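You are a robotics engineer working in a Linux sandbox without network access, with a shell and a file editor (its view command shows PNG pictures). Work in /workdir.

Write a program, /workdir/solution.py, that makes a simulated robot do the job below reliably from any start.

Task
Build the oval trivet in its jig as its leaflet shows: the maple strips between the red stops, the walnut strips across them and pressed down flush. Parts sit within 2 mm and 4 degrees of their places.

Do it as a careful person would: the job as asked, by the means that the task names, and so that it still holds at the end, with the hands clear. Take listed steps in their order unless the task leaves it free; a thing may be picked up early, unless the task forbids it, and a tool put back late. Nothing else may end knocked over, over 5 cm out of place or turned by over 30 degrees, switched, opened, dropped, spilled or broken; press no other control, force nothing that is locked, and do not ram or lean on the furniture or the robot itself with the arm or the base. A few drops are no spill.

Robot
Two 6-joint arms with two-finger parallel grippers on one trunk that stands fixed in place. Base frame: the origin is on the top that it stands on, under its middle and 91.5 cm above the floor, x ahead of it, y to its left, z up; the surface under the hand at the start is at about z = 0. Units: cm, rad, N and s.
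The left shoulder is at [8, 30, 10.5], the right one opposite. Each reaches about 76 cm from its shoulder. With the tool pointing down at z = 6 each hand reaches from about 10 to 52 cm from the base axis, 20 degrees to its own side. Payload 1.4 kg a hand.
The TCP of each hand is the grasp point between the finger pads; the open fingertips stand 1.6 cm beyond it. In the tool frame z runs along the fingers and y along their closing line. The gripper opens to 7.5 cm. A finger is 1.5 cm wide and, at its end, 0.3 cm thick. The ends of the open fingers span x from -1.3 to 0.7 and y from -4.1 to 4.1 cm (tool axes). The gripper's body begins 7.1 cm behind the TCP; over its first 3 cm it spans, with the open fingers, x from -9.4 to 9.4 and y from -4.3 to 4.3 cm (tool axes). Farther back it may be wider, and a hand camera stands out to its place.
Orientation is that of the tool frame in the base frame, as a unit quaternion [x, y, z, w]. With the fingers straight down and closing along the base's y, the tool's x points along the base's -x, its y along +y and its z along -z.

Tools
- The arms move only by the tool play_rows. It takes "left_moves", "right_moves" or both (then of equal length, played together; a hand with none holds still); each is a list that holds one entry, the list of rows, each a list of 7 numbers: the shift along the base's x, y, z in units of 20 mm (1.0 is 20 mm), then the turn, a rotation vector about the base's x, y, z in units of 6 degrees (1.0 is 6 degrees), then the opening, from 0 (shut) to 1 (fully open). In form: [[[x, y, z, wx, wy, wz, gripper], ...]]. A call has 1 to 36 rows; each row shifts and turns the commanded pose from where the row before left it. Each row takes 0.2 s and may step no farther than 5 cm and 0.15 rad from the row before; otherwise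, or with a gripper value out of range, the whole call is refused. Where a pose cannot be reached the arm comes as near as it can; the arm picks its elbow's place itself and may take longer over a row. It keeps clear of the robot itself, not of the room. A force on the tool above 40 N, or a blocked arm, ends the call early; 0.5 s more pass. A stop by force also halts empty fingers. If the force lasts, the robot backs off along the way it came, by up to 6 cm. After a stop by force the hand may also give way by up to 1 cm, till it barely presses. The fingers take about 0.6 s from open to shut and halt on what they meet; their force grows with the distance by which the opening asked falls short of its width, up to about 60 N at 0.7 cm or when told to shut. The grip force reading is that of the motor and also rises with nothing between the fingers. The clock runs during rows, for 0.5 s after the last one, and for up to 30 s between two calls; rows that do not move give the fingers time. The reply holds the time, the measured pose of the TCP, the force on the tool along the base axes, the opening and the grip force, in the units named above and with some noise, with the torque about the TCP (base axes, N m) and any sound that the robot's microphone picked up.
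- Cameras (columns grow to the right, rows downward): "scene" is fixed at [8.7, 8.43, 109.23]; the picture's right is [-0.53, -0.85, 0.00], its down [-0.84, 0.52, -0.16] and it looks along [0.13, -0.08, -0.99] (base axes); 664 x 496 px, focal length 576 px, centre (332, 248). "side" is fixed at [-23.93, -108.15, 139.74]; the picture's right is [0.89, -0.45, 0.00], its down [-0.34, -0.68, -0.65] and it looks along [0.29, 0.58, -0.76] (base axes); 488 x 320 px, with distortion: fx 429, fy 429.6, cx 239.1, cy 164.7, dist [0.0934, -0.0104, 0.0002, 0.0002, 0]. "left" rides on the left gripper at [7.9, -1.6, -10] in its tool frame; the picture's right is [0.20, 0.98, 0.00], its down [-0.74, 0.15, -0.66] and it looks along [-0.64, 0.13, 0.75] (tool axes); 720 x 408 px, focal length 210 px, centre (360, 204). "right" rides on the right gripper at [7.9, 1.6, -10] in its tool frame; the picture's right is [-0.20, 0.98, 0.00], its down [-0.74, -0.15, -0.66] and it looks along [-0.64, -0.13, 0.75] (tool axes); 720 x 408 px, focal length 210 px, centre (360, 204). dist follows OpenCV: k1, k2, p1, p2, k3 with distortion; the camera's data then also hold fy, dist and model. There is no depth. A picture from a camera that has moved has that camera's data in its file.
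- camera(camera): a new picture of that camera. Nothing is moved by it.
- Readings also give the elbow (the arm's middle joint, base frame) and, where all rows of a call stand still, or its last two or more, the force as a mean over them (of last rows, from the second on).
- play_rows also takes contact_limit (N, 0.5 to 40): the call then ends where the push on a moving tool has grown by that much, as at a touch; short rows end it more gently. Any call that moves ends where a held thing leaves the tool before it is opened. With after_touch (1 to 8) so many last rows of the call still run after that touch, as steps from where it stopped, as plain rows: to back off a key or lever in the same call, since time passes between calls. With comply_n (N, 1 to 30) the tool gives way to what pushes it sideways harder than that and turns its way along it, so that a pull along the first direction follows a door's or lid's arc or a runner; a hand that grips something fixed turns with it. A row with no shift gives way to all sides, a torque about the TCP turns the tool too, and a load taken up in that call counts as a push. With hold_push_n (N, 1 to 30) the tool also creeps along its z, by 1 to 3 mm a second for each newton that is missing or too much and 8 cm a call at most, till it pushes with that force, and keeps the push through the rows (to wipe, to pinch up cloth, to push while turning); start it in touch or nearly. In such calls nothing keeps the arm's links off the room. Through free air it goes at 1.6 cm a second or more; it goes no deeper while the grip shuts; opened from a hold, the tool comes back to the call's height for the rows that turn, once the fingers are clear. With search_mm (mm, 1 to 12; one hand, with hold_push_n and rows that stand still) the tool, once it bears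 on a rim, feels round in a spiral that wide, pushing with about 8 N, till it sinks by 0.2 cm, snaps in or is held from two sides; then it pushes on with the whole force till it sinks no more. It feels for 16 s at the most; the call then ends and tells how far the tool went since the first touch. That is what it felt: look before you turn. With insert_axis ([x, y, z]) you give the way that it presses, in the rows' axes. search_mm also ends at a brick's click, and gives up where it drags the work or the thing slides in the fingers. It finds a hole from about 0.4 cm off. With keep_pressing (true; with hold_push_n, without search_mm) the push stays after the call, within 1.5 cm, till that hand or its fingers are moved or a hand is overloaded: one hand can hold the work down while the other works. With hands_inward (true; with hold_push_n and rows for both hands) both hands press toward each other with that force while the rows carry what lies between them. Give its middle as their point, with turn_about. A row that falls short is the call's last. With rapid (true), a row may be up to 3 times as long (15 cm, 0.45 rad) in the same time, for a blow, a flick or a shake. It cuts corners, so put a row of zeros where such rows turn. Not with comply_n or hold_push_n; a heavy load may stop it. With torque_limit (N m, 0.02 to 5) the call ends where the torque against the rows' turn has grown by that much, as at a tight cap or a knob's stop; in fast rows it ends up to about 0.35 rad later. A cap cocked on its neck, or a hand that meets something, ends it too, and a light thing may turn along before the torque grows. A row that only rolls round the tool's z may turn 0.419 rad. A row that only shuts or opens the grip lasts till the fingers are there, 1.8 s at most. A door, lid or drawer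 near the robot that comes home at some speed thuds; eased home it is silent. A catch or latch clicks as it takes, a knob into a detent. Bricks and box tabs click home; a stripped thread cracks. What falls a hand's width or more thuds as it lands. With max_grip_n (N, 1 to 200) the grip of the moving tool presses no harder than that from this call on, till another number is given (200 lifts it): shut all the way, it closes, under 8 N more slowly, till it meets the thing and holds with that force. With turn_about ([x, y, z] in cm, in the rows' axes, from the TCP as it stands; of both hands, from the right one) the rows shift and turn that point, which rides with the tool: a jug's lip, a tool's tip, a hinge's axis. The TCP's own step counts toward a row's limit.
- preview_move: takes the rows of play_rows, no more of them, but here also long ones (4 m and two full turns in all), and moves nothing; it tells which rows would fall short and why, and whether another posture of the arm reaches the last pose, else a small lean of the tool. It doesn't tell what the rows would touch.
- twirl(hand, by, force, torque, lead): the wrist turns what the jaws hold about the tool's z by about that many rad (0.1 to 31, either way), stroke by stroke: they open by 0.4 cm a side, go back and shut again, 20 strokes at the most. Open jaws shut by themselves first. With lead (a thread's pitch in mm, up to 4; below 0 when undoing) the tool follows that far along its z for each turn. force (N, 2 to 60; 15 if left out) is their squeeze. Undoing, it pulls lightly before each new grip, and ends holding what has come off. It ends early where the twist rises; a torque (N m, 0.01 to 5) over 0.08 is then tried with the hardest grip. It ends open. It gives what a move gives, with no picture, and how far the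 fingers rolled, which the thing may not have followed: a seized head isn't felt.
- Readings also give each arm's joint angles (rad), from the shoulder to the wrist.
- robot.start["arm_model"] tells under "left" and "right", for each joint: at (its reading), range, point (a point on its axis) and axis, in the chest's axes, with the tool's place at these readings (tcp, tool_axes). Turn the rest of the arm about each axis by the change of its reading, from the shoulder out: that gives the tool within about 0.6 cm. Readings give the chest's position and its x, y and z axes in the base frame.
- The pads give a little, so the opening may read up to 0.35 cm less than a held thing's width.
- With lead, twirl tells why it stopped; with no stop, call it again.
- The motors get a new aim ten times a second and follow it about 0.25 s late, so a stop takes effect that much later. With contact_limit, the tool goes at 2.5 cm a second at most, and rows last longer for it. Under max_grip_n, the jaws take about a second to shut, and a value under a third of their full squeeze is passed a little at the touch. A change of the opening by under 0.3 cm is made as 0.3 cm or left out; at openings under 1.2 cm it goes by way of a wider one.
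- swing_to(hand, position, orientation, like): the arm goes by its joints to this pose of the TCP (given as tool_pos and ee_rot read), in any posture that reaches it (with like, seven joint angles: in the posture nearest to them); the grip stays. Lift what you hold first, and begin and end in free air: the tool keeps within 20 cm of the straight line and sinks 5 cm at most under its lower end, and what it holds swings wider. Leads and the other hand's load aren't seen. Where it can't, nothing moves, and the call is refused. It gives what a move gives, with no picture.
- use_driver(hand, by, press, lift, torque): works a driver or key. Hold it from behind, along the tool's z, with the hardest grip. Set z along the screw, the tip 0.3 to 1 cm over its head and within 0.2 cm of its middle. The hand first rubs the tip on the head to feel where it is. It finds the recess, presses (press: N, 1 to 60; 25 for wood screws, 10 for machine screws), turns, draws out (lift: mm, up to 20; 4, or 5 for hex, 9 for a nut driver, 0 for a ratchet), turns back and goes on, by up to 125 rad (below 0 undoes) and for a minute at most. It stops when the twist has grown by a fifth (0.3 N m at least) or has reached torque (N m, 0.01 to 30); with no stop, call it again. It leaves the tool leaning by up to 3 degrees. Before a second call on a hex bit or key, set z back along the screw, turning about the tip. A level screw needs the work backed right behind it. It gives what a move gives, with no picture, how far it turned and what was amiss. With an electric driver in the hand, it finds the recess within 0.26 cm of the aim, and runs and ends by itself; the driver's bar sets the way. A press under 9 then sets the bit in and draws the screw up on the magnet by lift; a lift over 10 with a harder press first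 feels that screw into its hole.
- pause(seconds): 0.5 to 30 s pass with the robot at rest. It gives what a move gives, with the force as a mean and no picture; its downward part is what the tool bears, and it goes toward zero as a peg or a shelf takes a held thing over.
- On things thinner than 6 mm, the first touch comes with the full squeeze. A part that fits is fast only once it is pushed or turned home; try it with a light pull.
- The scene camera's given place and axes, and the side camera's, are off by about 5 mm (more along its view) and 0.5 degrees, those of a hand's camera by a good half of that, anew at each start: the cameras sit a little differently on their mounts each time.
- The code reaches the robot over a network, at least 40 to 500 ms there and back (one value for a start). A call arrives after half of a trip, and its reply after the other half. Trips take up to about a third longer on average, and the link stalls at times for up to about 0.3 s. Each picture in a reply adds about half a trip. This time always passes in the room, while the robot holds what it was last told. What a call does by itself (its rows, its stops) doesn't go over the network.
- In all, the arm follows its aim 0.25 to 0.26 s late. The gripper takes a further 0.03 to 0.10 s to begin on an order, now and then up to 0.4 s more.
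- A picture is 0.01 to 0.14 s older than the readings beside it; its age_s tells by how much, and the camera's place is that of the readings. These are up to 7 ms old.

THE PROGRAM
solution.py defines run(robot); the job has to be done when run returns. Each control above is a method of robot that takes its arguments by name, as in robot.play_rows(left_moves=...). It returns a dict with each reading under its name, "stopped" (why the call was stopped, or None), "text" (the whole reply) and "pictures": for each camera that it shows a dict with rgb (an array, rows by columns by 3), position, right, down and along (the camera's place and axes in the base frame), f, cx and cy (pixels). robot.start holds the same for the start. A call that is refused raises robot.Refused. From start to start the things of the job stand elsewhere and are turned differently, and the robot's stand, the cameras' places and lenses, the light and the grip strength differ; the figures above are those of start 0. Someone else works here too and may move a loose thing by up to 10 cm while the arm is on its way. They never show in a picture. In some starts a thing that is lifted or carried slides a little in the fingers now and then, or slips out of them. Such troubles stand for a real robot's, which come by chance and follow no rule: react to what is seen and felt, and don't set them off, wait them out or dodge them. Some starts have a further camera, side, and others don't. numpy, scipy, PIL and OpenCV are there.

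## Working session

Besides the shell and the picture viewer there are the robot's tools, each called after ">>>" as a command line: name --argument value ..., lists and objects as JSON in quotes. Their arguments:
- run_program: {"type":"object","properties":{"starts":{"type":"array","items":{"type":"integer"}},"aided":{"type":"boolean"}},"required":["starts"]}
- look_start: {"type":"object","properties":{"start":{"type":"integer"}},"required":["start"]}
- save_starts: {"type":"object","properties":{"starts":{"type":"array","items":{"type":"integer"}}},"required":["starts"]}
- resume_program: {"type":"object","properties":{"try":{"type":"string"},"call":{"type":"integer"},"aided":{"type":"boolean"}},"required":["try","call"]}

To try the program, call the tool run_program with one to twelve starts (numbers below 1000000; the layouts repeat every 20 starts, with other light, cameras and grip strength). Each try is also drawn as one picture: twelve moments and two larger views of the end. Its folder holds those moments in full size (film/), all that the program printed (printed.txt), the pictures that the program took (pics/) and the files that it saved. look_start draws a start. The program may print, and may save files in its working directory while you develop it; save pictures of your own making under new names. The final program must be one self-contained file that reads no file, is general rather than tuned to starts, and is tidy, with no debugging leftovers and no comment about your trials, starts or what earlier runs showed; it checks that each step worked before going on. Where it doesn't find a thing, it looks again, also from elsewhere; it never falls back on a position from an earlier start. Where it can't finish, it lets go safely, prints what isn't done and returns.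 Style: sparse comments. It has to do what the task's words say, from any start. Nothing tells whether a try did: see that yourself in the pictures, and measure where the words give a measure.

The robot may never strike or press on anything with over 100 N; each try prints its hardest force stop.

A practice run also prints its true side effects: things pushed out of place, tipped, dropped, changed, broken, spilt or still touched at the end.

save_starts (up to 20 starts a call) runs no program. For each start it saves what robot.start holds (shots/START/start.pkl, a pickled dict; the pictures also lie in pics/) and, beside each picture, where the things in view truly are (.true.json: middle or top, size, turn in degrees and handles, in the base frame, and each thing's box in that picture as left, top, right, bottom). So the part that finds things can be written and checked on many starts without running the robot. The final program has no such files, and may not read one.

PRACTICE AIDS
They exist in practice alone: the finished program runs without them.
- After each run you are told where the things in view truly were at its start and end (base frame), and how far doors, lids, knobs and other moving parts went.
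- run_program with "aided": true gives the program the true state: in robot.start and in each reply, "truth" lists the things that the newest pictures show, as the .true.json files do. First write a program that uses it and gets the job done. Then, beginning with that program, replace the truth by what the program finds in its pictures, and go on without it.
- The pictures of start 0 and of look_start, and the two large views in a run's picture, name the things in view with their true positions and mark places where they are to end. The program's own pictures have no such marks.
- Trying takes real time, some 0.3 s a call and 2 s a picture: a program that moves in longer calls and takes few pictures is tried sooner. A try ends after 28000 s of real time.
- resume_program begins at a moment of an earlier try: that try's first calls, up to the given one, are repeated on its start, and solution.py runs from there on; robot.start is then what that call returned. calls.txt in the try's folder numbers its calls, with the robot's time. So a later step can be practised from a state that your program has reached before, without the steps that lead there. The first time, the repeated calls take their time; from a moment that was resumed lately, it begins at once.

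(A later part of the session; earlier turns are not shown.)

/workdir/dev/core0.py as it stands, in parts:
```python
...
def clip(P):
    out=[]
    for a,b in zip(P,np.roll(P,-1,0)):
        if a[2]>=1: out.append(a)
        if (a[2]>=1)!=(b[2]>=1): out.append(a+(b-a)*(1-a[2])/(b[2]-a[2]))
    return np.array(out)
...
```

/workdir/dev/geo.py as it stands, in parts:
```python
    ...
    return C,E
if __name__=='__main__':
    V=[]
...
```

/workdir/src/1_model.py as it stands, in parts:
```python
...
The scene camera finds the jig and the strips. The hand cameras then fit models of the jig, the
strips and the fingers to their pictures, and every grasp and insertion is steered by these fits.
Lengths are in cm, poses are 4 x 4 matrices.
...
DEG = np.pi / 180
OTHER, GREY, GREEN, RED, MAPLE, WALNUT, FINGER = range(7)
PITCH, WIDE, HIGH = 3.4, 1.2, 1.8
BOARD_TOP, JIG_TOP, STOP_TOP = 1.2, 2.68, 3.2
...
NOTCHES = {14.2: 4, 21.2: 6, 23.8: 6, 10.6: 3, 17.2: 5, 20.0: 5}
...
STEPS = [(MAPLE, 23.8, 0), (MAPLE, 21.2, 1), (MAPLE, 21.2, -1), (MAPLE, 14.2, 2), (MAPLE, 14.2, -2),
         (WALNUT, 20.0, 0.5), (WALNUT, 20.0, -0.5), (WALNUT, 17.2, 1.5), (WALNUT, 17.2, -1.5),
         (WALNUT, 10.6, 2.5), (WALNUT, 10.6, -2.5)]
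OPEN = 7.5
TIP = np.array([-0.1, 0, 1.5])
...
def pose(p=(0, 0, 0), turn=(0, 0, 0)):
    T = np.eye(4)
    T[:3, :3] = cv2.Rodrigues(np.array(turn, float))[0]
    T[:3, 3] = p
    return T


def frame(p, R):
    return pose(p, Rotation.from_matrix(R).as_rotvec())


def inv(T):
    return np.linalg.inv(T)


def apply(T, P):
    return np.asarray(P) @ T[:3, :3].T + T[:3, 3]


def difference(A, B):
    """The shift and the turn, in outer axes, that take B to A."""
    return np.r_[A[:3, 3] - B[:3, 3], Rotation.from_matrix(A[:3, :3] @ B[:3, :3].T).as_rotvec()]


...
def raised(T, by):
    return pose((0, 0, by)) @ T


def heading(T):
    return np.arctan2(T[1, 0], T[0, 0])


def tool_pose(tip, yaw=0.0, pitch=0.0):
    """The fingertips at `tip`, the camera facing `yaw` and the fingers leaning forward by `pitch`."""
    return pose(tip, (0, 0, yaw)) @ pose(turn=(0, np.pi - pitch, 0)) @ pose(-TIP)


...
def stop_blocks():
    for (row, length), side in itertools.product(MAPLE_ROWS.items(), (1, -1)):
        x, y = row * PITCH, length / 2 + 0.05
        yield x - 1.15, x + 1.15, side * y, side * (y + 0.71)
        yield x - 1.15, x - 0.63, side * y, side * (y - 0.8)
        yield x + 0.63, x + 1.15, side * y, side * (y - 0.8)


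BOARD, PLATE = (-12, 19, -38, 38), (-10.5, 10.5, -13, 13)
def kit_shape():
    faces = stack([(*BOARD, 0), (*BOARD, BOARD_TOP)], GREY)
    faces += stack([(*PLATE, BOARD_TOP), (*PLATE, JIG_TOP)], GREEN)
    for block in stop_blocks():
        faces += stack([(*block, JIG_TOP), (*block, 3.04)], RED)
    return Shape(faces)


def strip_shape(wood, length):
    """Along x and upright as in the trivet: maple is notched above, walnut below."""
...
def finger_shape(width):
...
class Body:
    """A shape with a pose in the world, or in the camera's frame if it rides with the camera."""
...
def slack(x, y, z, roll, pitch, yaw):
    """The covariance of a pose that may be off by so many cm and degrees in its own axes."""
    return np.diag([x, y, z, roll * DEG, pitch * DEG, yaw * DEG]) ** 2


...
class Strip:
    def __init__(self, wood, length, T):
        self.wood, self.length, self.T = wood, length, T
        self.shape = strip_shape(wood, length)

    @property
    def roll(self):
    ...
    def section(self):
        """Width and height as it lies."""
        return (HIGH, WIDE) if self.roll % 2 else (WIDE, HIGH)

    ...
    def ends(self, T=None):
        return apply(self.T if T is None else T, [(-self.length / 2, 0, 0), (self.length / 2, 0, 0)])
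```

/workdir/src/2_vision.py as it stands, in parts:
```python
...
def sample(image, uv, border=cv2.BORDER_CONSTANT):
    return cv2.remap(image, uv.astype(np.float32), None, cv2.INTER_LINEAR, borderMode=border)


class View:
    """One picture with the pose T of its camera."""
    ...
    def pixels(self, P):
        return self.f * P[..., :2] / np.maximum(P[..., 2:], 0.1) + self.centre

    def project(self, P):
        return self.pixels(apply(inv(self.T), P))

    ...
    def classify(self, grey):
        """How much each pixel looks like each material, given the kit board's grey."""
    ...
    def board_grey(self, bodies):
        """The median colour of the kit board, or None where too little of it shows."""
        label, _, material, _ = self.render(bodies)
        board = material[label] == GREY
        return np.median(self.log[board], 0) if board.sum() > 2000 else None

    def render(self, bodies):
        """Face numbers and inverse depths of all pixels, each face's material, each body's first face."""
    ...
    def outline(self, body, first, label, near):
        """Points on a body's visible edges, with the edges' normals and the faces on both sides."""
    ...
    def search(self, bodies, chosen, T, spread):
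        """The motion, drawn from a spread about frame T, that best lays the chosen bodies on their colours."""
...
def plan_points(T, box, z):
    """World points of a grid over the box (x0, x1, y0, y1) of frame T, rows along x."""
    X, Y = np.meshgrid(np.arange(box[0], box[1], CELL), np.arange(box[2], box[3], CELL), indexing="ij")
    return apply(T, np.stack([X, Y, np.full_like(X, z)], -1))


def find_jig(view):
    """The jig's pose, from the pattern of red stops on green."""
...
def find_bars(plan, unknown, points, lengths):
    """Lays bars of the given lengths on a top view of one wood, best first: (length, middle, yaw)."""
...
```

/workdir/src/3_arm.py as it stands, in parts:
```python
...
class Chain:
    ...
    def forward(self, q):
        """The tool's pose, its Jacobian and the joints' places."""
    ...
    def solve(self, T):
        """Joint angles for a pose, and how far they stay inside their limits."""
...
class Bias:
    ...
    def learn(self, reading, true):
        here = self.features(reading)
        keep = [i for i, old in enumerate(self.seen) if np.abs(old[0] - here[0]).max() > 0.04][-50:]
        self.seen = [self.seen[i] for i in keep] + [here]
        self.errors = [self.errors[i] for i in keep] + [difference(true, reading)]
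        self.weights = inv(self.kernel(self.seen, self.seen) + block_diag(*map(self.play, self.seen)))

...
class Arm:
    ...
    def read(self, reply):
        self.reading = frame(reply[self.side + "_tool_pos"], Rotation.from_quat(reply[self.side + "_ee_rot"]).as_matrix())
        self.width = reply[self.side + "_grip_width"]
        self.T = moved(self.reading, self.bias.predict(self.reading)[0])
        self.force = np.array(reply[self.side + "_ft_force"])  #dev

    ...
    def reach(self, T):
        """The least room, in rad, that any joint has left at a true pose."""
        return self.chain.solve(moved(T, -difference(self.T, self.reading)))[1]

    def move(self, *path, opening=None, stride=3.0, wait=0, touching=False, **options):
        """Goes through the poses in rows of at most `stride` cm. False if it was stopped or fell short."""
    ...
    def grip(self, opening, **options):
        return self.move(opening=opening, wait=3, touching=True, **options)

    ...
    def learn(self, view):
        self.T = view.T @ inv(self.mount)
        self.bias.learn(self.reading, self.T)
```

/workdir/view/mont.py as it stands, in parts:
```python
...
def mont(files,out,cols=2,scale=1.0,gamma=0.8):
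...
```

```bash
cd /workdir; cat > src/4_job.py <<'E'
# ---------------------------------------------------------------- the job

LYING = slack(0.3, 0.3, 0.01, 0.2, 0.05, 2)
LEANING = slack(0.3, 0.3, 0.3, 8, 2, 2)
PLACED = slack(0.03, 0.03, 0.03, 0.3, 0.1, 0.1)
LANDED = slack(0.2, 0.2, 0.4, 2, 2, 1)
HELD = slack(0.3, 0.04, 0.2, 0.7, 2, 0.5)
FLIP = pose(turn=(0, 0, np.pi))
CARRY = 6.9


class Unfinished(Exception):
    pass


class Job:
    def __init__(self, robot):
        self.robot = robot
        self.arms = [Arm(robot, side) for side in ("left", "right")]
        self.kit = Body(kit_shape(), None)
        self.scene = None
        self.loose, self.placed = [], {}

    # ------------------------------------------------------------ what stands where

    def goal(self, step):
        wood, _, offset = step
        if wood == MAPLE:
            return self.kit.T @ pose((offset * PITCH, 0, JIG_TOP + HIGH / 2), (0, 0, np.pi / 2))
        return self.kit.T @ pose((0, offset * PITCH, JIG_TOP + HIGH / 2))

    def solids(self, without=None):
        """Poses and half sizes of the boxes that stand on the table."""
        for (x0, x1, y0, y1), top in [(BOARD, BOARD_TOP), (PLATE, JIG_TOP), *((b, STOP_TOP) for b in stop_blocks())]:
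            yield self.kit.T @ pose(((x0 + x1) / 2, (y0 + y1) / 2, top / 2)), np.abs([x1 - x0, y1 - y0, top]) / 2
        for strip in [*self.loose, *self.placed.values()]:
            if strip is not without:
                yield strip.level, np.array([strip.length, *strip.section]) / 2

    def clearance(self, points, without=None):
        least = points[:, 2].min()
        for T, half in self.solids(without):
            beyond = np.abs((points - T[:3, 3]) @ T[:3, :3]) - half
            least = min(least, (np.linalg.norm(beyond.clip(0), axis=1) + beyond.max(1).clip(None, 0)).min())
        return least

    def ground(self, points, without=None):
        """The height of whatever is uppermost at each point."""
        top = np.zeros(len(points))
        for T, half in self.solids(without):
            flat = points[:, :2] - T[:2, 3]
            z = (half[2] - flat @ T[:2, 2]) / T[2, 2]
            over = (np.abs(np.c_[flat, z] @ T[:3, :2]) <= half[:2]).all(1)
            top = np.maximum(top, over * (z + T[2, 3]))
        return top

    def settle(self, strip, middle, yaw, roll):
        """Rests a strip on what lies under it."""
        along, flat = np.linspace(-0.5, 0.5, 60) * strip.length, pose((*middle[:2], 0), (0, 0, yaw))
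        under = self.ground(apply(flat, along[:, None] * (1, 0, 0)), strip)
        slopes = np.linspace(-0.4, 0.4, 161)
        heights = (under - slopes[:, None] * along).max(1) + (WIDE if roll % 2 else HIGH) / 2
        tilt = pose((0, 0, heights.min()), (0, -np.arctan(slopes[heights.argmin()]), 0))
        strip.T = flat @ tilt @ pose(turn=(roll * np.pi / 2, 0, 0))
        strip.flat = abs(slopes[heights.argmin()]) < 0.003

    # ------------------------------------------------------------ the scene camera

    def locate_jig(self):
        view = View(self.robot.start["pictures"]["scene"])
        for stance in (0, 1, 2):
            self.kit.T = find_jig(view)
            if self.kit.T is not None:
                view.fit([self.kit], slack(0.7, 0.7, 1, 0.5, 0.5, 0.5), (4, 3, 2, 2))
                self.scene = view.T, view.board_grey([self.kit])
                return
            self.stand(stance)
            view = View(self.robot.camera(camera="scene")["pictures"]["scene"])
        raise Unfinished("the jig was not found")

    def park(self, arm, inward=0.0, radius=24):
        """Draws a hand up and back towards its shoulder."""
        base = arm.chain.points[0]
        bearing = -np.sign(base[1]) * inward * DEG
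        rest = tool_pose(pose(base * (1, 1, 0), (0, 0, bearing))[:3] @ (radius, 0, 12, 1), bearing, 5 * DEG)
        arm.move(raised(arm.T, max(8 - arm.tip[2], 0)), rest)

    def stand(self, stance):
        for arm in self.arms:
            self.park(arm, *[(55, 22), (-5, 30), (25, 24)][stance % 3])

    def shadow(self, view):
        """The pixels that the arms hide."""
        mask = np.zeros((view.height, view.width), np.float32)
        for arm in self.arms:
            joints = arm.chain.forward(arm.chain.solve(arm.reading)[0])[2]
            hand = apply(arm.reading, [(-4, 0, -9), (8, 0, -11), (-4, 0, -9), (-1, 0, -1)])
            line = np.vstack([joints[:4], hand])
            for a, b in zip(line, line[1:]):
                size = 2 * 6.0 * view.f / apply(inv(view.T), (a + b) / 2)[2]
                cv2.line(mask, *(tuple(map(int, view.project(p))) for p in (a, b)), 1, int(size))
        return mask

    def survey(self, stances):
        """Finds all loose strips in scene pictures taken with the arms in different places."""
        points = plan_points(self.kit.T, (-22, 21, -52, 52), 2.7)
        sums, shown = {MAPLE: 0, WALNUT: 0}, 0
        for stance in stances:
            if stance is not None:
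                self.stand(stance)
            view = View(self.robot.camera(camera="scene")["pictures"]["scene"])
            view.T, grey = self.scene
            view.classify(grey)
            uv = view.project(points)
            free = sample(1 - self.shadow(view), uv)
            shown = shown + free
            for wood in sums:
                sums[wood] = sums[wood] + free * sample(view.maps[wood], uv)
        self.loose = []
        label, _, material, _ = view.render([self.kit] + [Body(s.shape, s.T) for s in self.placed.values()])
        on_board = sample(np.isin(material, (GREY, GREEN)).astype(np.float32)[label], uv)
        for wood in sums:
            known = cv2.dilate(np.isin(material, (RED, wood)).astype(np.float32)[label], np.ones((5, 5)))
            unknown = np.maximum(shown < 0.5, sample(known, uv)).astype(np.float32)
            plan = sums[wood] / (shown + 1e-3) * (1 if wood == WALNUT else 0.6 + 0.4 * on_board)
            dev_plan(plan, unknown)  #dev
            wanted = [step[1] for step in STEPS if step[0] == wood and step not in self.placed]
            for length, middle, yaw in find_bars(plan, unknown, points, wanted):
                strip = Strip(wood, length, None)
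                self.settle(strip, middle, yaw, 0)
                ray = middle - view.T[:3, 3]
                self.settle(strip, middle + ray * (strip.T[2, 3] + 0.6 - middle[2]) / ray[2], yaw, 0)
                self.loose.append(strip)
        dev_survey(self)  #dev

    # ------------------------------------------------------------ the hand cameras

    def models(self, arm, doubted=None):
        """Bodies for all that a hand camera may see, by the strips they stand for."""
        bodies = {s: Body(s.shape, s.T, LYING if s.flat else LEANING) for s in self.loose}
        bodies.update({s: Body(s.shape, s.T, LANDED if s is doubted else PLACED) for s in self.placed.values()})
        if arm.held:
            bodies[arm.held] = Body(arm.held.shape, inv(arm.mount) @ arm.hold, HELD, rides=True)
        bodies["kit"] = self.kit
        bodies["fingers"] = Body(finger_shape(arm.held.section[0] if arm.held else arm.width), inv(arm.mount), rides=True)
        return bodies

    def look(self, arm, doubted=None):
        """Takes a picture and updates the hand's pose and the strips in view."""
        view, spread = arm.view()
        bodies = self.models(arm, doubted)
        models = list(bodies.values())
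        grey = view.board_grey(models)
        arm.grey = arm.grey if grey is None else grey
        view.classify(arm.grey)
        before = view.T.copy()  #dev
        if np.trace(spread[:3, :3]) > 0.4 ** 2:
            view.T = inv(view.search(models, [b for b in models if not b.rides], view.T, 2 * spread)) @ view.T
        view.fit(models, 2 * spread, (6, 4, 3, 2, 2))
        dev_look(self, arm, view, bodies, before, spread)  #dev
        arm.learn(view)
        for strip, body in bodies.items():
            if isinstance(strip, Strip):
                strip.match = body.match if body.samples > 15 else None
                if strip is arm.held:
                    arm.hold = arm.mount @ body.T
                elif body.match > 0.5 and body.samples > 40:
                    strip.T = body.T
        return view

    def calibrate(self, arm):
        """Finds the fingers in the hand camera's picture, and the camera over the jig."""
        middle = self.kit.T[:3, 3]
        for back, height in ((6, 12), (3, 10), (9, 13)):
            bearing = arm.chain.bearing(middle)
            tip = middle + (-back * np.cos(bearing), -back * np.sin(bearing), height)
            arm.move(tool_pose(tip, bearing, 15 * DEG), opening=3.0, wait=1)
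            view, spread = arm.view()
            fits = []
            for shift in ((0, 0, 0), (0.3, 0, 0), (-0.3, 0, 0), (0, 0.3, 0), (0, -0.3, 0)):
                fits.append(Body(finger_shape(arm.width), pose(shift) @ inv(arm.given_mount),
                                 slack(0.25, 0.25, 0.25, 0.3, 0.3, 0.3), rides=True))
                view.fit(fits[-1:], reaches=(8, 5, 3, 2, 2))
            fingers = max(fits, key=lambda b: b.match)
            arm.mount = inv(fingers.T)
            note("fingers", arm.side, [round(b.match, 2) for b in fits], fmt(difference(arm.mount, arm.given_mount)))  #dev
            bodies = self.models(arm)
            models = list(bodies.values())
            before = view.T.copy()  #dev
            seen = find_jig(view)
            if seen is None:
                continue
            view.T = self.kit.T @ inv(seen) @ view.T
            arm.grey = view.board_grey(models)
            view.classify(arm.grey)
            view.T = inv(view.search(models, [b for b in models if not b.rides], view.T, spread)) @ view.T
            view.fit(models, 2 * spread, (8, 6, 4, 3, 2, 2))
            dev_look(self, arm, view, bodies, before, spread)  #dev
            if self.kit.match > 0.45 and fingers.match > 0.45:
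                arm.learn(view)
                return
        raise Unfinished(f"the {arm.side} hand camera does not find the jig")

    # ------------------------------------------------------------ taking a strip

    def feasible(self, arm, *poses):
        for T in poses:
            camera = apply(T, (8.5, 0, -11))
            if np.linalg.norm(camera - arm.chain.points[1]) < 9 or arm.reach(T) < 5 * DEG:
                return False
        return True

    def use(self, arm):
        """Clears the other hand away and makes sure that this one knows where it is."""
        for other in self.arms:
            if other is not arm and abs(other.tip[1] - other.chain.points[0, 1]) + abs(other.tip[0] - 30) > 5:
                self.park(other)
        if not arm.bias.seen:
            self.calibrate(arm)

    def travel(self, arm, T, opening=None):
        """Up, across and down to a pose."""
        lift = [raised(P, max(8 - apply(P, TIP)[2], 0)) for P in (arm.T, T)]
        return arm.move(*lift, T, opening=opening)

    def inspect(self, strip):
        """Looks at a strip from above and finds how it lies. False if it isn't there."""
        middle = strip.T[:3, 3]
        arms = sorted(self.arms, key=lambda a: np.linalg.norm(a.chain.points[0] - middle))
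        for arm, lean, turn in itertools.product(arms, (10, 0, 20, 30, -10), (0, np.pi)):
            yaw = heading(strip.T) + turn
            T = tool_pose(apply(pose(middle, (0, 0, yaw)), (min(6 - strip.length / 2, 1), 0, 6.5)), yaw, lean * DEG)
            if self.feasible(arm, T):
                break
        else:
            return False
        self.use(arm)
        self.travel(arm, T, OPEN)
        view = self.look(arm)
        bodies, best = self.models(arm), None
        middle, yaw = strip.T[:3, 3], heading(strip.T)
        for roll in range(4):
            self.settle(strip, middle, yaw, roll)
            body = bodies[strip] = Body(strip.shape, strip.T, LYING if strip.flat else LEANING)
            models = [body] + [Body(b.shape, b.T, rides=b.rides) for b in bodies.values() if b is not body]
            body.T = view.search(models, [body], strip.level, slack(0.7, 0.5, 0.01, 0.1, 0.1, 2)) @ body.T
            view.fit(models, reaches=(4, 3, 2, 2))
            note("  roll", roll, round(body.match, 2), round(body.tint, 2), body.samples, fmt(difference(body.T, strip.T)))  #dev
            if best is None or body.match > best.match:
                best = body
        strip.T = best.T
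        return best.match > 0.5

    def plan_grip(self, strip, goal):
        """The arm, the strip's and the goal's pose as the hand faces them, and the tool's pose on the strip."""
        teeth = (np.arange(NOTCHES[strip.length] + 1) - NOTCHES[strip.length] / 2) * PITCH
        depth = 1.2 if strip.wood == MAPLE else 0.9
        choices = []
        for along, lean in itertools.product(teeth[1:-1], (20, 10, 0, 30)):
            hidden = max(along + strip.length / 2 - 8.5, 0) * (strip.wood == WALNUT)
            choices.append((abs(lean - 19) / 10 + abs(along + 1) / 3 + 2 * hidden, along, lean))
        for (_, along, lean), arm, a, b in itertools.product(sorted(choices), self.arms, *[(np.eye(4), FLIP)] * 2):
            G = tool_pose((along, 0, strip.section[1] / 2 - depth), 0, lean * DEG)
            pick, place = strip.level @ a @ G, goal @ b @ G
            if self.feasible(arm, pick, place, raised(pick, 5), raised(place, 3.3)):
                note("grip", arm.side, along, lean)  #dev
                return arm, a, goal @ b, G
        return None

    def take(self, arm, strip, flip, G):
        """Grips a strip with the tool at G on it, and lifts it."""
        strip.T = strip.level @ flip @ pose(turn=((-1 if flip[0, 0] < 0 else 1) * strip.roll * np.pi / 2, 0, 0))
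        self.use(arm)
        self.travel(arm, raised(strip.level @ G, 3), 3.2)
        for _ in range(4):
            arm.move(strip.level @ G, stride=1.5)
            self.look(arm)
            error = difference(inv(strip.level) @ arm.T, G)
            note("  take error", fmt(error), strip.match)  #dev
            if (np.abs(error) < (0.25, 0.25, 0.12, 3 * DEG, 2 * DEG, 3 * DEG)).all():
                break
        arm.grip(0)
        note("  width", arm.width, "lag", fmt(arm.lag))  #dev
        hold = inv(arm.T) @ strip.T
        arm.hold = frame(hold[:3, 3] * (1, 0, 1), pose(turn=(0, np.arctan2(-hold[2, 0], hold[0, 0]), 0))[:3, :3]) @ pose(turn=(strip.roll * np.pi / 2, 0, 0))
        arm.held = strip
        self.loose.remove(strip)
        return arm.move(raised(arm.T, CARRY - strip.T[2, 3]), stride=2)

    # ------------------------------------------------------------ setting a strip

    def miss(self, T, goal, length):
        """How far a strip's ends lie from a goal: along, across at both ends, and up at both ends."""
        near, far = apply(inv(goal) @ T, [(-length / 2, 0, 0), (length / 2, 0, 0)])
        return np.array([(near[0] + far[0]) / 2, near[1], far[1], near[2], far[2]])

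    def lay(self, arm, step, goal):
        strip = arm.held
        gap = 0.95 if strip.wood == MAPLE else 2.2
        arm.move(raised(goal, CARRY - goal[2, 3]) @ inv(arm.hold))
        self.look(arm)
        for _ in range(6):
            arm.move(raised(goal, gap) @ inv(arm.hold), stride=1)
            self.look(arm)
            miss = self.miss(arm.T @ arm.hold, raised(goal, gap), strip.length)
            note("  hover miss", miss.round(2), dev_truth(self, arm, goal))  #dev
            if (np.abs(miss) < (0.07, 0.08, 0.08, 0.2, 0.2)).all():
                break
        for level in ((-0.2,) if strip.wood == MAPLE else (1.1, 0.5, 0, -0.5)):
            arm.move(raised(goal, level) @ inv(arm.hold), stride=0.3, touching=True)
            self.look(arm)
            miss = self.miss(arm.T @ arm.hold, goal, strip.length)
            note("  down", level, miss.round(2), "lag", fmt(arm.lag), arm.force, dev_truth(self, arm, goal))  #dev
        strip.T = arm.T @ arm.hold
        arm.move(arm.T, touching=True)
        arm.grip(2.4)
        arm.held = None
        self.placed[step] = strip
        arm.move(raised(arm.T, 4), stride=1.5)
        self.look(arm, strip)
        note("  left at", self.miss(strip.T, goal, strip.length).round(2), dev_truth(self, arm, goal))  #dev

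    def run(self):
        self.locate_jig()
        self.survey((None, 0))
        for step in dev_steps(STEPS):
            note("STEP", step)  #dev
            strip = min((s for s in self.loose if (s.wood, s.length) == step[:2]),
                        key=lambda s: np.linalg.norm(s.T[:2, 3] - self.goal(step)[:2, 3]))
            if not self.inspect(strip):
                raise Unfinished("not seen")
            arm, flip, goal, G = self.plan_grip(strip, self.goal(step))
            self.take(arm, strip, flip, G)
            self.lay(arm, step, goal)
        for arm in self.arms:
            self.park(arm)


def run(robot):
    robot = dev_robot(robot)  #dev
    try:
        Job(robot).run()
    except Unfinished as problem:
        print("Not finished:", problem)
E
python3 - <<'E'
s=open('/workdir/src/1_model.py').read()
s=s.replace("        self.shape = strip_shape(wood, length)\n","        self.shape = strip_shape(wood, length)\n        self.flat, self.match = True, None\n")
open('/workdir/src/1_model.py','w').write(s)
E
cat > src/9_dev.py <<'E'

import os, pickle, time, traceback
DEV = dict(n=0, truth=None, t=0, draw=True, replay=False)
def fmt(d):
    d = np.asarray(d); return "[" + " ".join(f"{x:.2f}" for x in d[:3]) + " | " + " ".join(f"{x / DEG:.1f}" for x in d[3:]) + "]"
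def note(*a):
    line = f"{DEV['n']:3d} " + " ".join(str(x) for x in a)
    if DEV['replay']: print(line)
    else:
        with open("log.txt", "a") as f: f.write(line + "\n")
def dev_steps(s): return s
class DevRobot:
    def __init__(s, robot):
        s.r = robot; s.start = robot.start; s.Refused = robot.Refused; s.keep("start", robot.start)
    def keep(s, name, reply):
        if reply.get("truth"): DEV['truth'] = reply["truth"]
        out = dict(reply); out["pictures"] = {k: {**p, "rgb": cv2.imencode(".png", np.asarray(p["rgb"]), [cv2.IMWRITE_PNG_COMPRESSION, 1])[1]} for k, p in reply.get("pictures", {}).items()}
        with open("log.pkl", "ab") as f: pickle.dump((name, out), f)
    def __getattr__(s, name):
        def call(**kw):
            DEV['n'] += 1; reply = getattr(s.r, name)(**kw); s.keep(name, reply); return reply
        return call
def dev_robot(robot):
    return robot if DEV['replay'] else DevRobot(robot)
def dev_things():
    T = DEV['truth']
    if T is None: return []
    return T["things"] if isinstance(T, dict) else T
def dev_truth(job, arm, goal):
    things = dev_things(); jig = [t for t in things if "jig" in t["name"]]
    if jig: DEV['jig'] = np.array(jig[0]["centre"]) * (1, 1, 0)
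    if not things or 'jig' not in DEV: return ""
    g = apply(inv(job.kit.T), goal[:3, 3]) + DEV['jig']
    t = min((t for t in things if "strip" in t["name"]), key=lambda t: np.linalg.norm(np.array(t["centre"]) - g), default=None)
    return "" if t is None else f"TRUE {(np.array(t['centre']) - g).round(2)} yaw {t['yaw']} tilt {t['tilt']}"
def dev_plan(plan, unknown):
    DEV.setdefault('plans', []).append(np.dstack([unknown * 120, plan * 255, plan * 255]).astype('u1')[::-1, ::-1])
    if len(DEV['plans']) == 2:
        os.makedirs("ov", exist_ok=True); cv2.imwrite(f"ov/{DEV['n']:03d}_plan.png", np.vstack(DEV.pop('plans')))
def dev_survey(job):
    note("survey kit", job.kit.T[:2, 3].round(2), round(heading(job.kit.T) / DEG), *(f"{s.length}:{apply(inv(job.kit.T), s.T[:3, 3]).round(1)}@{(heading(s.T) / DEG + 90) % 180 - 90:.0f}" for s in job.loose))
def dev_draw(view, models, name, zoom=1.5):
    im = cv2.resize(((view.rgb[..., ::-1] / 255) ** 0.75 * 255).astype('u1'), None, fx=zoom, fy=zoom, interpolation=cv2.INTER_CUBIC)
    label, near, material, first = view.render(models)
    for i, b in enumerate(models):
        P = view.outline(b, first[i], label, near)[0]
        col = (0, 255, 255) if b.rides else (255, 255, 0) if b.slack is None else (255, 0, 255)
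        for u, v in (view.pixels(P) + .5) * zoom - .5: im[int(round(v)), int(round(u))] = col
    cv2.putText(im, str(DEV['n']), (4, 14), 0, 0.5, (0, 255, 255), 1)
    os.makedirs("ov", exist_ok=True); cv2.imwrite(f"ov/{DEV['n']:03d}_{name}.jpg", im, [cv2.IMWRITE_JPEG_QUALITY, 92, cv2.IMWRITE_JPEG_SAMPLING_FACTOR, cv2.IMWRITE_JPEG_SAMPLING_FACTOR_444])
def dev_look(job, arm, view, bodies, before, spread):
    d = difference(view.T @ inv(arm.mount), before @ inv(arm.mount))
    ms = " ".join(f"{k if isinstance(k, str) else ('H' if k is arm.held else 'P' if k in job.placed.values() else '') + str(int(k.length))}:{b.match:.2f}/{b.samples}" for k, b in bodies.items() if b.samples > 60 or b.rides)
    note("    look", arm.side[0], fmt(d), f"sd {np.sqrt(np.trace(spread[:3, :3])):.2f}", ms, *(["hold", fmt(difference(arm.mount @ bodies[arm.held].T, arm.hold))] if arm.held else []))
    if DEV['draw']: dev_draw(view, list(bodies.values()), arm.side)
_run = run
def run(robot):
    t = time.process_time()
    try: _run(robot)
    except Exception:
        if DEV['replay']: raise
        note(traceback.format_exc()); print(traceback.format_exc()[-400:])
    note("cpu", round(time.process_time() - t))
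E
cat > build.py <<'E'
import sys,re,glob
final='final' in sys.argv
parts=[open(f).read().rstrip('\n')+'\n' for f in sorted(glob.glob('/workdir/src/[1-8]_*.py'))]
s='\n\n'.join(parts)
if final:
    s=''.join(l for l in s.splitlines(True) if not l.rstrip().endswith('#dev')).replace('dev_steps(STEPS)','STEPS')
    assert 'dev_' not in s and 'note(' not in s
else:
    s+=open('/workdir/src/9_dev.py').read()
    for f in sys.argv[1:]: s+='\n'+open(f).read()
open('/workdir/solution.py','w').write(s)
compile(s,'solution.py','exec'); print(len(s.splitlines()),'lines')
E
cat > dev/replay.py <<'E'
"""python3 dev/replay.py RUN_DIR [upto] [own]: runs solution.py (or the run's own copy) against recorded replies."""
import sys,os,pickle,cv2,numpy as np
def replies(d):
    with open(d+'/log.pkl','rb') as f:
        while True:
            try: name,r=pickle.load(f)
            except EOFError: return
            for p in r['pictures'].values(): p['rgb']=cv2.imdecode(p['rgb'],1)
            yield name,r
class Done(BaseException): pass
class Fake:
    class Refused(Exception): pass
    def __init__(s,d,G,upto=10**9): s.it=replies(d); s.G=G; s.start=next(s.it)[1]; s.upto=upto
    def __getattr__(s,name):
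        def call(**kw):
            s.G['DEV']['n']+=1
            n,r=next(s.it,(None,None))
            if n!=name or s.G['DEV']['n']>s.upto: print('end of replay',s.G['DEV']['n'],n,name); raise Done
            if r.get('truth'): s.G['DEV']['truth']=r['truth']
            return r
        return call
def load(path='/workdir/solution.py'):
    G={}; exec(compile(open(path).read(),path,'exec'),G); G['DEV']['replay']=True; return G
if __name__=='__main__':
    d=os.path.abspath(sys.argv[1]); G=load(d+'/solution.py' if 'own' in sys.argv else '/workdir/solution.py')
    os.makedirs('/workdir/view/rp',exist_ok=True); os.chdir('/workdir/view/rp'); os.system('rm -rf ov')
    try: G['run'](Fake(d,G,int(sys.argv[2]) if len(sys.argv)>2 else 10**9))
    except Done: pass
E
echo "def dev_steps(s): return s[:2]" > dev/x_two.py
python3 build.py dev/x_two.py
```

```text
1048 lines
```

>>> run_program --starts '[2]' --aided true

```text
start 2: the program ran to its end; ended at 128 s after 74 calls; force stops 4, the hardest at 44 N; side effects: none; picture: runs/006_start2/film.png
truly, at the start (base frame, cm): short notched maple strip middle [28.8, 16.0, 2.1], turned 0.0 degrees; medium notched maple strip middle [36.0, 24.8, 2.1], turned 0.0 degrees; long notched maple strip middle [36.0, 7.2, 2.1], turned 0.0 degrees; medium notched maple strip middle [37.0, 11.6, 2.1], turned 0.0 degrees; short notched maple strip middle [41.0, 20.4, 2.1], turned 0.0 degrees; short notched walnut strip middle [28.5, -36.0, 2.1], turned 0.0 degrees; medium notched walnut strip middle [34.0, -27.2, 2.1], turned 0.0 degrees; long notched walnut strip middle [36.0, -44.8, 2.1], turned 0.0 degrees; long notched walnut strip middle [37.5, -31.6, 2.1], turned 0.0 degrees; medium notched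 walnut strip middle [39.0, -40.4, 2.1], turned 0.0 degrees; short notched walnut strip middle [43.0, -36.0, 2.1], turned 0.0 degrees; trivet leaflet middle [63.3, -30.9, 13.3], turned -92.0 degrees; grey kit board middle [36.0, -10.0, 0.6], turned -90.0 degrees; trivet jig middle [32.5, -10.0, 2.2], turned -90.0 degrees; featherboard leaflet middle [63.1, 14.0, 13.3], turned -90.0 degrees; ear defenders middle [58.0, -61.6, 4.1], turned -90.0 degrees
truly, at the end (base frame, cm): short notched maple strip middle [28.8, 16.2, 2.1], turned 1.0 degrees; medium notched maple strip middle [36.0, 24.8, 2.1], turned 0.0 degrees; long notched maple strip middle [33.9, 8.5, 2.1], turned -12.0 degrees; medium notched maple strip middle [40.1, 13.7, 1.8], turned -4.0 degrees; short notched maple strip middle [41.0, 20.4, 2.1], turned 0.0 degrees; short notched walnut strip middle [28.5, -36.0, 2.1], turned 0.0 degrees; medium notched walnut strip middle [34.0, -27.2, 2.1], turned 0.0 degrees; long notched walnut strip middle [36.0, -44.8, 2.1], turned 0.0 degrees; long notched walnut strip middle [37.5, -31.6, 2.1], turned 0.0 degrees; medium notched walnut strip middle [39.0, -40.4, 2.1], turned 0.0 degrees; short notched walnut strip middle [43.0, -36.0, 2.1], turned 0.0 degrees; trivet jig middle [32.8, -10.6, 2.2], turned -89.0 degrees; grey kit board middle [36.0, -10.0, 0.6], turned -90.0 degrees; trivet leaflet middle [63.3, -30.9, 13.3], turned -92.0 degrees; featherboard leaflet middle [63.1, 14.0, 13.3], turned -90.0 degrees; ear defenders middle [58.0, -61.6, 4.1], turned -90.0 degrees
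```

```bash
cd /workdir; cat runs/006_start2/log.txt | cut -c1-260; ls runs/006_start2/ov
```

```text
  4 survey kit [ 33.5 -11. ] 0 21.2:[ 3.5 34.8  2.1]@0 21.2:[ 4.5 21.8  2.1]@0 23.8:[ 3.5 17.2  2.1]@0 14.2:[ 8.2 30.5  2.1]@0 14.2:[-3.5 26.   2.1]@0 20.0:[  5.  -21.5   2.1]@0 20.0:[  3.5 -34.8   2.1]@0 17.2:[  6.5 -30.5   2.1]@0 17.2:[  1.5 -17.    2.1]@0 1
  4 STEP (4, 23.8, 0)
  7 fingers left [np.float64(0.54), np.float64(0.55), np.float64(0.53), np.float64(0.52), np.float64(0.54)] [0.10 0.03 -0.06 | 0.2 -0.0 0.0]
  7     look l [2.03 1.14 -1.01 | 5.6 3.0 -2.2] sd 2.55 21:0.77/235 23:0.55/277 17:0.88/66 10:0.85/64 kit:0.81/548 fingers:0.57/237
  9     look l [-0.05 -0.27 -0.03 | -0.0 0.2 -0.2] sd 0.76 21:0.82/248 21:0.67/243 23:0.68/238 14:0.84/76 14:0.78/270 kit:0.72/596 fingers:0.55/276
  9   roll 0 0.69 0.9 238 [0.00 0.00 0.00 | 0.0 -0.0 0.0]
  9   roll 1 0.26 0.7 192 [0.23 -0.00 0.19 | 0.0 -2.0 0.6]
  9   roll 2 0.81 0.88 162 [-0.01 -0.03 0.00 | 0.0 -0.0 -0.1]
  9   roll 3 0.43 0.67 207 [-0.01 0.11 0.55 | -0.0 0.1 -0.5]
  9 grip left 0.0 20
 12     look l [0.25 -0.10 -0.02 | 0.0 0.1 -0.1] sd 0.47 21:0.62/284 21:0.73/356 23:0.54/313 14:0.68/226 14:0.71/334 kit:0.60/506 fingers:0.47/241
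 12   take error [-0.23 -0.08 -0.04 | 0.1 0.3 -0.1] 0.5405067083323876
 13   width 1.11 lag [-0.02 -0.05 0.08 | -0.1 -0.1 -0.0]
 15 STOPPED left None t: 27.0 | left_tool_pos: [33.07, 1.63, 8.66] | left_ee_rot: [0.04, 0.785, 0.33, 0.523] | left_ft_force: [-0.8, -4.9, 8.5] | left_ft_torque: [-0.41, 1.34, 0.4] | left_grip_width: 1.11 | left_grasp_force: 53.3 | left
 16     look l [0.22 0.02 -0.01 | 0.6 -0.7 0.1] sd 0.73 H23:0.24/193 kit:0.38/179 fingers:0.30/175 hold [0.04 0.02 -0.09 | 0.1 0.0 0.0]
 17 STOPPED left None t: 28.6 | left_tool_pos: [33.07, 1.57, 8.67] | left_ee_rot: [0.044, 0.782, 0.333, 0.526] | left_ft_force: [-2.2, -7.5, 14.6] | left_ft_torque: [-0.78, 2.08, 0.84] | left_grip_width: 1.11 | left_grasp_force: 53.0 | 
 18     look l [0.00 -0.07 0.03 | -0.1 -0.2 -0.1] sd 0.18 H23:0.25/192 kit:0.38/173 fingers:0.29/169 hold [-0.02 0.01 -0.09 | 0.0 0.0 -0.2]
 18   hover miss [-13.31  -5.59  11.8   -2.86  11.43] TRUE [ 3.1  13.4   5.02] yaw -19.0 tilt 61
 19 STOPPED left None t: 30.3 | left_tool_pos: [33.02, 1.65, 8.57] | left_ee_rot: [0.049, 0.779, 0.334, 0.528] | left_ft_force: [-1.8, -10.4, 21.1] | left_ft_torque: [-1.13, 2.91, 1.28] | left_grip_width: 1.11 | left_grasp_force: 52.8
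 20     look l [-0.03 -0.14 0.12 | -0.4 -0.2 -0.1] sd 0.18 21:0.40/64 H23:0.41/196 kit:0.35/166 fingers:0.29/172 hold [-0.22 -0.04 0.30 | 0.3 4.8 0.5]
 20   hover miss [-13.18  -5.84  12.66  -2.29  11.06] TRUE [ 3.1  13.3   5.12] yaw -20.0 tilt 61
 21 STOPPED left None t: 31.5 | left_tool_pos: [32.99, 1.66, 8.55] | left_ee_rot: [0.052, 0.777, 0.34, 0.528] | left_ft_force: [-1.9, -9.4, 21.7] | left_ft_torque: [-1.14, 3.04, 1.32] | left_grip_width: 1.11 | left_grasp_force: 53.2 | l
 22     look l [0.04 -0.03 0.05 | -0.1 -0.0 0.0] sd 0.19 21:0.54/64 H23:0.44/196 kit:0.37/164 fingers:0.29/170 hold [-0.36 -0.01 0.13 | -0.1 0.7 -0.1]
 22   hover miss [-13.01  -5.63  13.03  -1.94  11.25] TRUE [ 3.1  13.2   5.12] yaw -20.0 tilt 62
 23 STOPPED left None t: 33.1 | left_tool_pos: [32.92, 1.72, 8.51] | left_ee_rot: [0.062, 0.772, 0.345, 0.53] | left_ft_force: [-3.8, -13.4, 27.6] | left_ft_torque: [-1.43, 3.94, 1.82] | left_grip_width: 1.11 | left_grasp_force: 52.7 | 
 24     look l [-0.09 -0.09 0.03 | -0.0 0.1 -0.1] sd 0.18 21:0.55/61 H23:0.50/191 kit:0.37/158 fingers:0.30/170 hold [-0.35 -0.01 0.08 | -0.3 0.5 -0.0]
 24   hover miss [-12.76  -5.5   13.16  -1.63  11.33] TRUE [ 3.1  13.2   5.12] yaw -22.0 tilt 63
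 25 STOPPED left None t: 35.2 | left_tool_pos: [32.86, 2.05, 8.25] | left_ee_rot: [0.079, 0.762, 0.358, 0.533] | left_ft_force: [-9.7, -19.8, 32.3] | left_ft_torque: [-1.77, 4.71, 2.31] | left_grip_width: 1.11 | left_grasp_force: 52.9
 26     look l [0.08 -0.03 0.15 | -0.6 -0.2 0.1] sd 0.18 21:0.45/71 H23:0.50/192 kit:0.31/153 fingers:0.30/168 hold [-0.18 -0.01 0.03 | -0.1 0.2 -0.0]
 26   hover miss [-12.83  -5.3   13.22  -1.49  11.32] TRUE [ 3.   13.1   5.12] yaw -25.0 tilt 64
 27 STOPPED left stopped in row 3 (left hand): the force on the tool passed its limit at 42 N (the readings are from after the stop); the commanded pose is now the measured one t: 36.7 | left_tool_pos: [32.54, 2.39, 8.16] | left_ee_rot: [0.094, 0.768, 0.363, 0
 28     look l [-0.18 0.05 0.03 | 1.2 0.5 -0.4] sd 0.23 21:0.17/120 H23:0.42/189 kit:0.18/212 fingers:0.30/164 hold [-0.10 -0.00 -0.03 | -0.1 -0.4 0.0]
 28   hover miss [-13.13  -5.94  13.    -0.8   10.76] TRUE [ 3.2  13.2   4.72] yaw -25.0 tilt 64
 33     look l [0.19 0.22 -0.30 | -0.2 0.2 0.6] sd 0.18 21:0.35/104 H23:0.49/188 kit:0.54/199 fingers:0.29/167 hold [-0.06 -0.00 0.04 | -0.2 0.3 -0.1]
 33   down -0.2 [-13.24  -5.65  13.33  -0.15  11.59] lag [-2.82 -8.75 -4.57 | 77.4 -88.4 -0.1] [-1.  -2.8  7. ] TRUE [ 2.9  14.    4.82] yaw -25.0 tilt 65
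 36 STOPPED left None t: 73.6 | left_tool_pos: [37.31, 10.76, 12.05] | left_ee_rot: [-0.017, 0.932, -0.327, -0.154] | left_ft_force: [-2.9, -0.4, -0.6] | left_ft_torque: [-0.03, -0.26, 0.01] | left_grip_width: 2.41 | left_grasp_force:
 37     look l [0.05 -0.53 0.16 | 0.2 -0.8 0.2] sd 0.60 21:0.79/292 21:0.83/214 14:0.83/127 14:0.74/185 20:0.89/108 20:0.65/88 17:0.89/76 17:0.89/120 P23:0.08/290 kit:0.73/312 fingers:0.44/203
 37   left at [-13.24  -5.65  13.33  -0.15  11.59] TRUE [  1.5  -17.2   -1.48] yaw 0.0 tilt 0
 37 STEP (4, 21.2, 1)
 39     look l [-0.01 -0.05 0.01 | 0.0 0.0 0.0] sd 0.30 21:0.81/205 21:0.63/195 14:0.68/79 14:0.75/262 P23:0.02/208 kit:0.76/425 fingers:0.58/276
 39   roll 0 0.63 0.93 194 [0.00 -0.00 -0.00 | 0.0 0.0 -0.0]
 39   roll 1 0.32 0.73 167 [0.19 0.12 0.28 | 0.0 -1.2 1.5]
 39   roll 2 0.7 0.92 147 [0.00 -0.03 0.00 | 0.0 -0.0 -0.0]
 39   roll 3 0.36 0.72 172 [0.18 0.05 0.30 | -0.0 -1.0 -1.5]
 39 grip left 0.0 20
 42     look l [-0.17 0.28 0.12 | 0.4 0.2 0.3] sd 0.32 21:0.34/392 21:0.00/242 14:0.48/214 14:0.31/311 P23:0.08/270 kit:0.24/286 fingers:0.50/247
 42   take error [-0.32 0.34 0.99 | 0.0 -0.6 0.1] 0.00011432732650831997
 43 STOPPED left stopped in row 1 (left hand): the force on the tool passed its limit at 44 N (the readings are from after the stop); the commanded pose is now the measured one t: 81.9 | left_tool_pos: [36.03, 10.01, 5.58] | left_ee_rot: [-0.018, 0.974, -0.033
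 44     look l [0.15 -0.39 0.09 | -0.4 -0.3 -0.4] sd 0.17 21:0.63/373 21:0.00/259 14:0.68/218 14:0.67/299 P23:0.04/277 kit:0.63/289 fingers:0.50/247
 44   take error [-0.04 -0.15 1.43 | 0.2 -1.1 -0.9] 0.0034780249991728804
 45 STOPPED left stopped in row 1 (left hand): the force on the tool passed its limit at 41 N (the readings are from after the stop); the commanded pose is now the measured one t: 83.4 | left_tool_pos: [36.09, 10.06, 5.62] | left_ee_rot: [-0.019, 0.973, -0.037
 46     look l [0.03 -0.05 -0.01 | 0.0 -0.0 0.1] sd 0.17 21:0.62/375 21:0.01/266 14:0.69/217 14:0.70/300 P23:0.03/277 kit:0.63/300 fingers:0.51/247
 46   take error [0.01 -0.18 1.43 | -0.2 -1.4 -0.8] 0.007246840404309429
 48     look l [0.03 0.19 0.12 | -0.0 -0.1 0.4] sd 0.17 21:0.23/409 21:0.02/259 14:0.20/201 14:0.28/307 P23:0.09/252 kit:0.21/283 fingers:0.50/247
 48   take error [-0.13 0.19 0.82 | 0.2 -0.3 -0.1] 0.015354589816844762
 49 STOPPED left stopped in row 2 (left hand): the force on the tool passed its limit at 40 N (the readings are from after the stop); the commanded pose is now the measured one t: 86.1 | left_tool_pos: [35.91, 10.35, 3.96] | left_ee_rot: [-0.021, 0.977, -0.034
 49   width 0.0 lag [0.00 0.00 0.00 | 0.0 -0.0 0.0]
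 51 STOPPED left None t: 89.7 | left_tool_pos: [34.24, 4.97, 8.6] | left_ee_rot: [0.043, 0.75, 0.361, 0.553] | left_ft_force: [-1.7, 3.2, 4.4] | left_ft_torque: [-0.13, 0.75, -0.2] | left_grip_width: 0.0 | left_grasp_force: 0.0 | left_j
 52     look l [0.06 -0.01 -0.05 | 0.3 0.1 -0.0] sd 0.32 P23:0.14/190 H21:0.06/29 kit:0.03/293 fingers:0.04/118 hold [-0.01 -0.00 0.01 | -0.0 -0.0 -0.0]
 53 STOPPED left None t: 90.9 | left_tool_pos: [34.27, 4.92, 8.63] | left_ee_rot: [0.05, 0.748, 0.365, 0.552] | left_ft_force: [-2.1, 0.1, 6.3] | left_ft_torque: [-0.16, 0.95, -0.09] | left_grip_width: 0.0 | left_grasp_force: 0.1 | left
 54     look l [-0.03 -0.06 -0.05 | 0.0 0.0 -0.1] sd 0.18 P23:0.12/190 H21:0.04/27 kit:0.03/293 fingers:0.01/112 hold [0.06 0.00 -0.02 | 0.0 0.0 0.1]
 54   hover miss [-16.33  -6.25   8.37  -2.16  11.02] TRUE [ -1.9  -17.2   -1.48] yaw 0.0 tilt 0
 55 STOPPED left None t: 92.0 | left_tool_pos: [34.28, 4.85, 8.58] | left_ee_rot: [0.055, 0.747, 0.367, 0.552] | left_ft_force: [-2.0, -5.2, 10.6] | left_ft_torque: [-0.51, 1.66, 0.44] | left_grip_width: 0.0 | left_grasp_force: 0.2 | le
 56     look l [0.02 0.04 -0.11 | 0.2 0.2 0.1] sd 0.17 P23:0.09/196 H21:0.14/19 kit:0.10/278 fingers:0.01/106 hold [0.14 0.01 -0.06 | 0.1 0.1 0.2]
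 56   hover miss [-16.35  -6.32   8.38  -2.27  10.68] TRUE [ -1.9  -17.2   -1.48] yaw 0.0 tilt 0
 57 STOPPED left None t: 93.1 | left_tool_pos: [34.31, 4.84, 8.55] | left_ee_rot: [0.056, 0.747, 0.368, 0.551] | left_ft_force: [-2.1, -6.5, 12.2] | left_ft_torque: [-0.61, 1.93, 0.6] | left_grip_width: 0.0 | left_grasp_force: 0.1 | lef
 58     look l [-0.20 -0.23 -0.08 | -0.0 0.1 -0.3] sd 0.18 P23:0.18/204 H21:0.18/49 kit:0.11/279 fingers:0.01/103 hold [0.02 0.01 -0.03 | 0.0 0.3 0.2]
 58   hover miss [-16.12  -6.54   8.22  -2.33  10.48] TRUE [ -1.9  -17.2   -1.48] yaw 0.0 tilt 0
 59 STOPPED left None t: 94.3 | left_tool_pos: [34.3, 4.84, 8.53] | left_ee_rot: [0.058, 0.745, 0.371, 0.551] | left_ft_force: [-3.0, -2.8, 11.5] | left_ft_torque: [-0.53, 1.78, 0.31] | left_grip_width: 0.0 | left_grasp_force: 0.1 | lef
 60     look l [-0.14 -0.15 -0.01 | 0.0 0.0 -0.2] sd 0.19 P23:0.20/203 H21:0.18/53 kit:0.11/282 fingers:0.02/112 hold [-0.06 -0.00 0.03 | -0.0 0.1 -0.0]
 60   hover miss [-15.89  -6.64   8.09  -2.25  10.51] TRUE [ -1.9  -17.2   -1.48] yaw 0.0 tilt 0
 61 STOPPED left None t: 95.5 | left_tool_pos: [34.41, 4.82, 8.53] | left_ee_rot: [0.058, 0.745, 0.369, 0.553] | left_ft_force: [-3.7, -9.2, 17.4] | left_ft_torque: [-1.01, 2.71, 1.09] | left_grip_width: 0.0 | left_grasp_force: 0.1 | le
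 62     look l [-0.09 -0.12 0.00 | -0.2 0.0 -0.1] sd 0.19 P23:0.20/202 H21:0.17/55 kit:0.11/281 fingers:0.02/115 hold [0.37 0.01 -0.09 | -0.1 -0.7 0.1]
 62   hover miss [-16.01  -6.78   7.75  -2.57  10.29] TRUE [ -1.9  -17.2   -1.48] yaw 0.0 tilt 0
 63 STOPPED left None t: 96.6 | left_tool_pos: [34.39, 4.83, 8.5] | left_ee_rot: [0.061, 0.744, 0.37, 0.553] | left_ft_force: [-3.5, -5.4, 16.2] | left_ft_torque: [-0.88, 2.52, 0.87] | left_grip_width: 0.0 | left_grasp_force: 0.0 | left
 64     look l [-0.02 -0.07 0.01 | -0.0 -0.0 -0.1] sd 0.17 P23:0.19/205 H21:0.21/57 kit:0.11/278 fingers:0.02/114 hold [0.04 0.00 -0.01 | -0.0 -0.0 0.0]
 64   hover miss [-15.96  -6.81   7.68  -2.55  10.28] TRUE [ -1.9  -17.2   -1.48] yaw 0.0 tilt 0
 67 STOPPED left None t: 119.9 | left_tool_pos: [36.17, 1.26, 6.99] | left_ee_rot: [0.221, 0.684, 0.473, 0.51] | left_ft_force: [-5.8, 10.1, 8.0] | left_ft_torque: [0.53, 1.06, -1.26] | left_grip_width: 0.0 | left_grasp_force: 0.1 | lef
 68     look l [-0.41 -0.41 0.13 | -1.3 -1.0 -0.9] sd 0.39 P23:0.40/289 H21:0.10/176 kit:0.20/272 fingers:0.03/173 hold [-0.19 -0.00 0.04 | 0.0 0.3 0.0]
 68   down -0.2 [-12.02  -4.58   9.66   0.16   7.67] lag [0.11 0.10 0.06 | -0.1 0.0 -0.0] [-5.8 10.1  8. ] TRUE [ -2.   -17.    -1.48] yaw 0.0 tilt 0
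 72     look l [-0.14 -0.08 -0.04 | 0.2 0.3 -0.1] sd 0.23 P23:0.20/315 P21:0.17/185 kit:0.05/208 fingers:0.73/179
 72   left at [-12.02  -4.58   9.66   0.16   7.67] TRUE [ -2.2  -16.6   -1.48] yaw 0.0 tilt 0
 74 cpu 12
004_plan.png
007_left.jpg
009_left.jpg
012_left.jpg
016_left.jpg
018_left.jpg
020_left.jpg
022_left.jpg
024_left.jpg
026_left.jpg
028_left.jpg
033_left.jpg
037_left.jpg
039_left.jpg
042_left.jpg
044_left.jpg
046_left.jpg
048_left.jpg
052_left.jpg
054_left.jpg
056_left.jpg
058_left.jpg
060_left.jpg
062_left.jpg
064_left.jpg
068_left.jpg
072_left.jpg
```

```bash
cd /workdir; cat > view/ov.py <<'E'
import sys,glob; sys.path.insert(0,'/workdir')
from view.mont import mont
import cv2
d=sys.argv[1]; d=glob.glob(f'/workdir/runs/{int(d):03d}_*')[0] if d.isdigit() else d
ims=[]
for n in sys.argv[2:]:
    f=sorted(glob.glob(f'{d}/ov/{int(n):03d}_*'))[0]; im=cv2.imread(f); ims.append(im[:, 130:950] if f.endswith('jpg') else im)
mont(ims,'/workdir/view/r.png',2,1,1)
E
python3 view/ov.py 6 7 9 12 37 39 42
```

```text
(no output)
```

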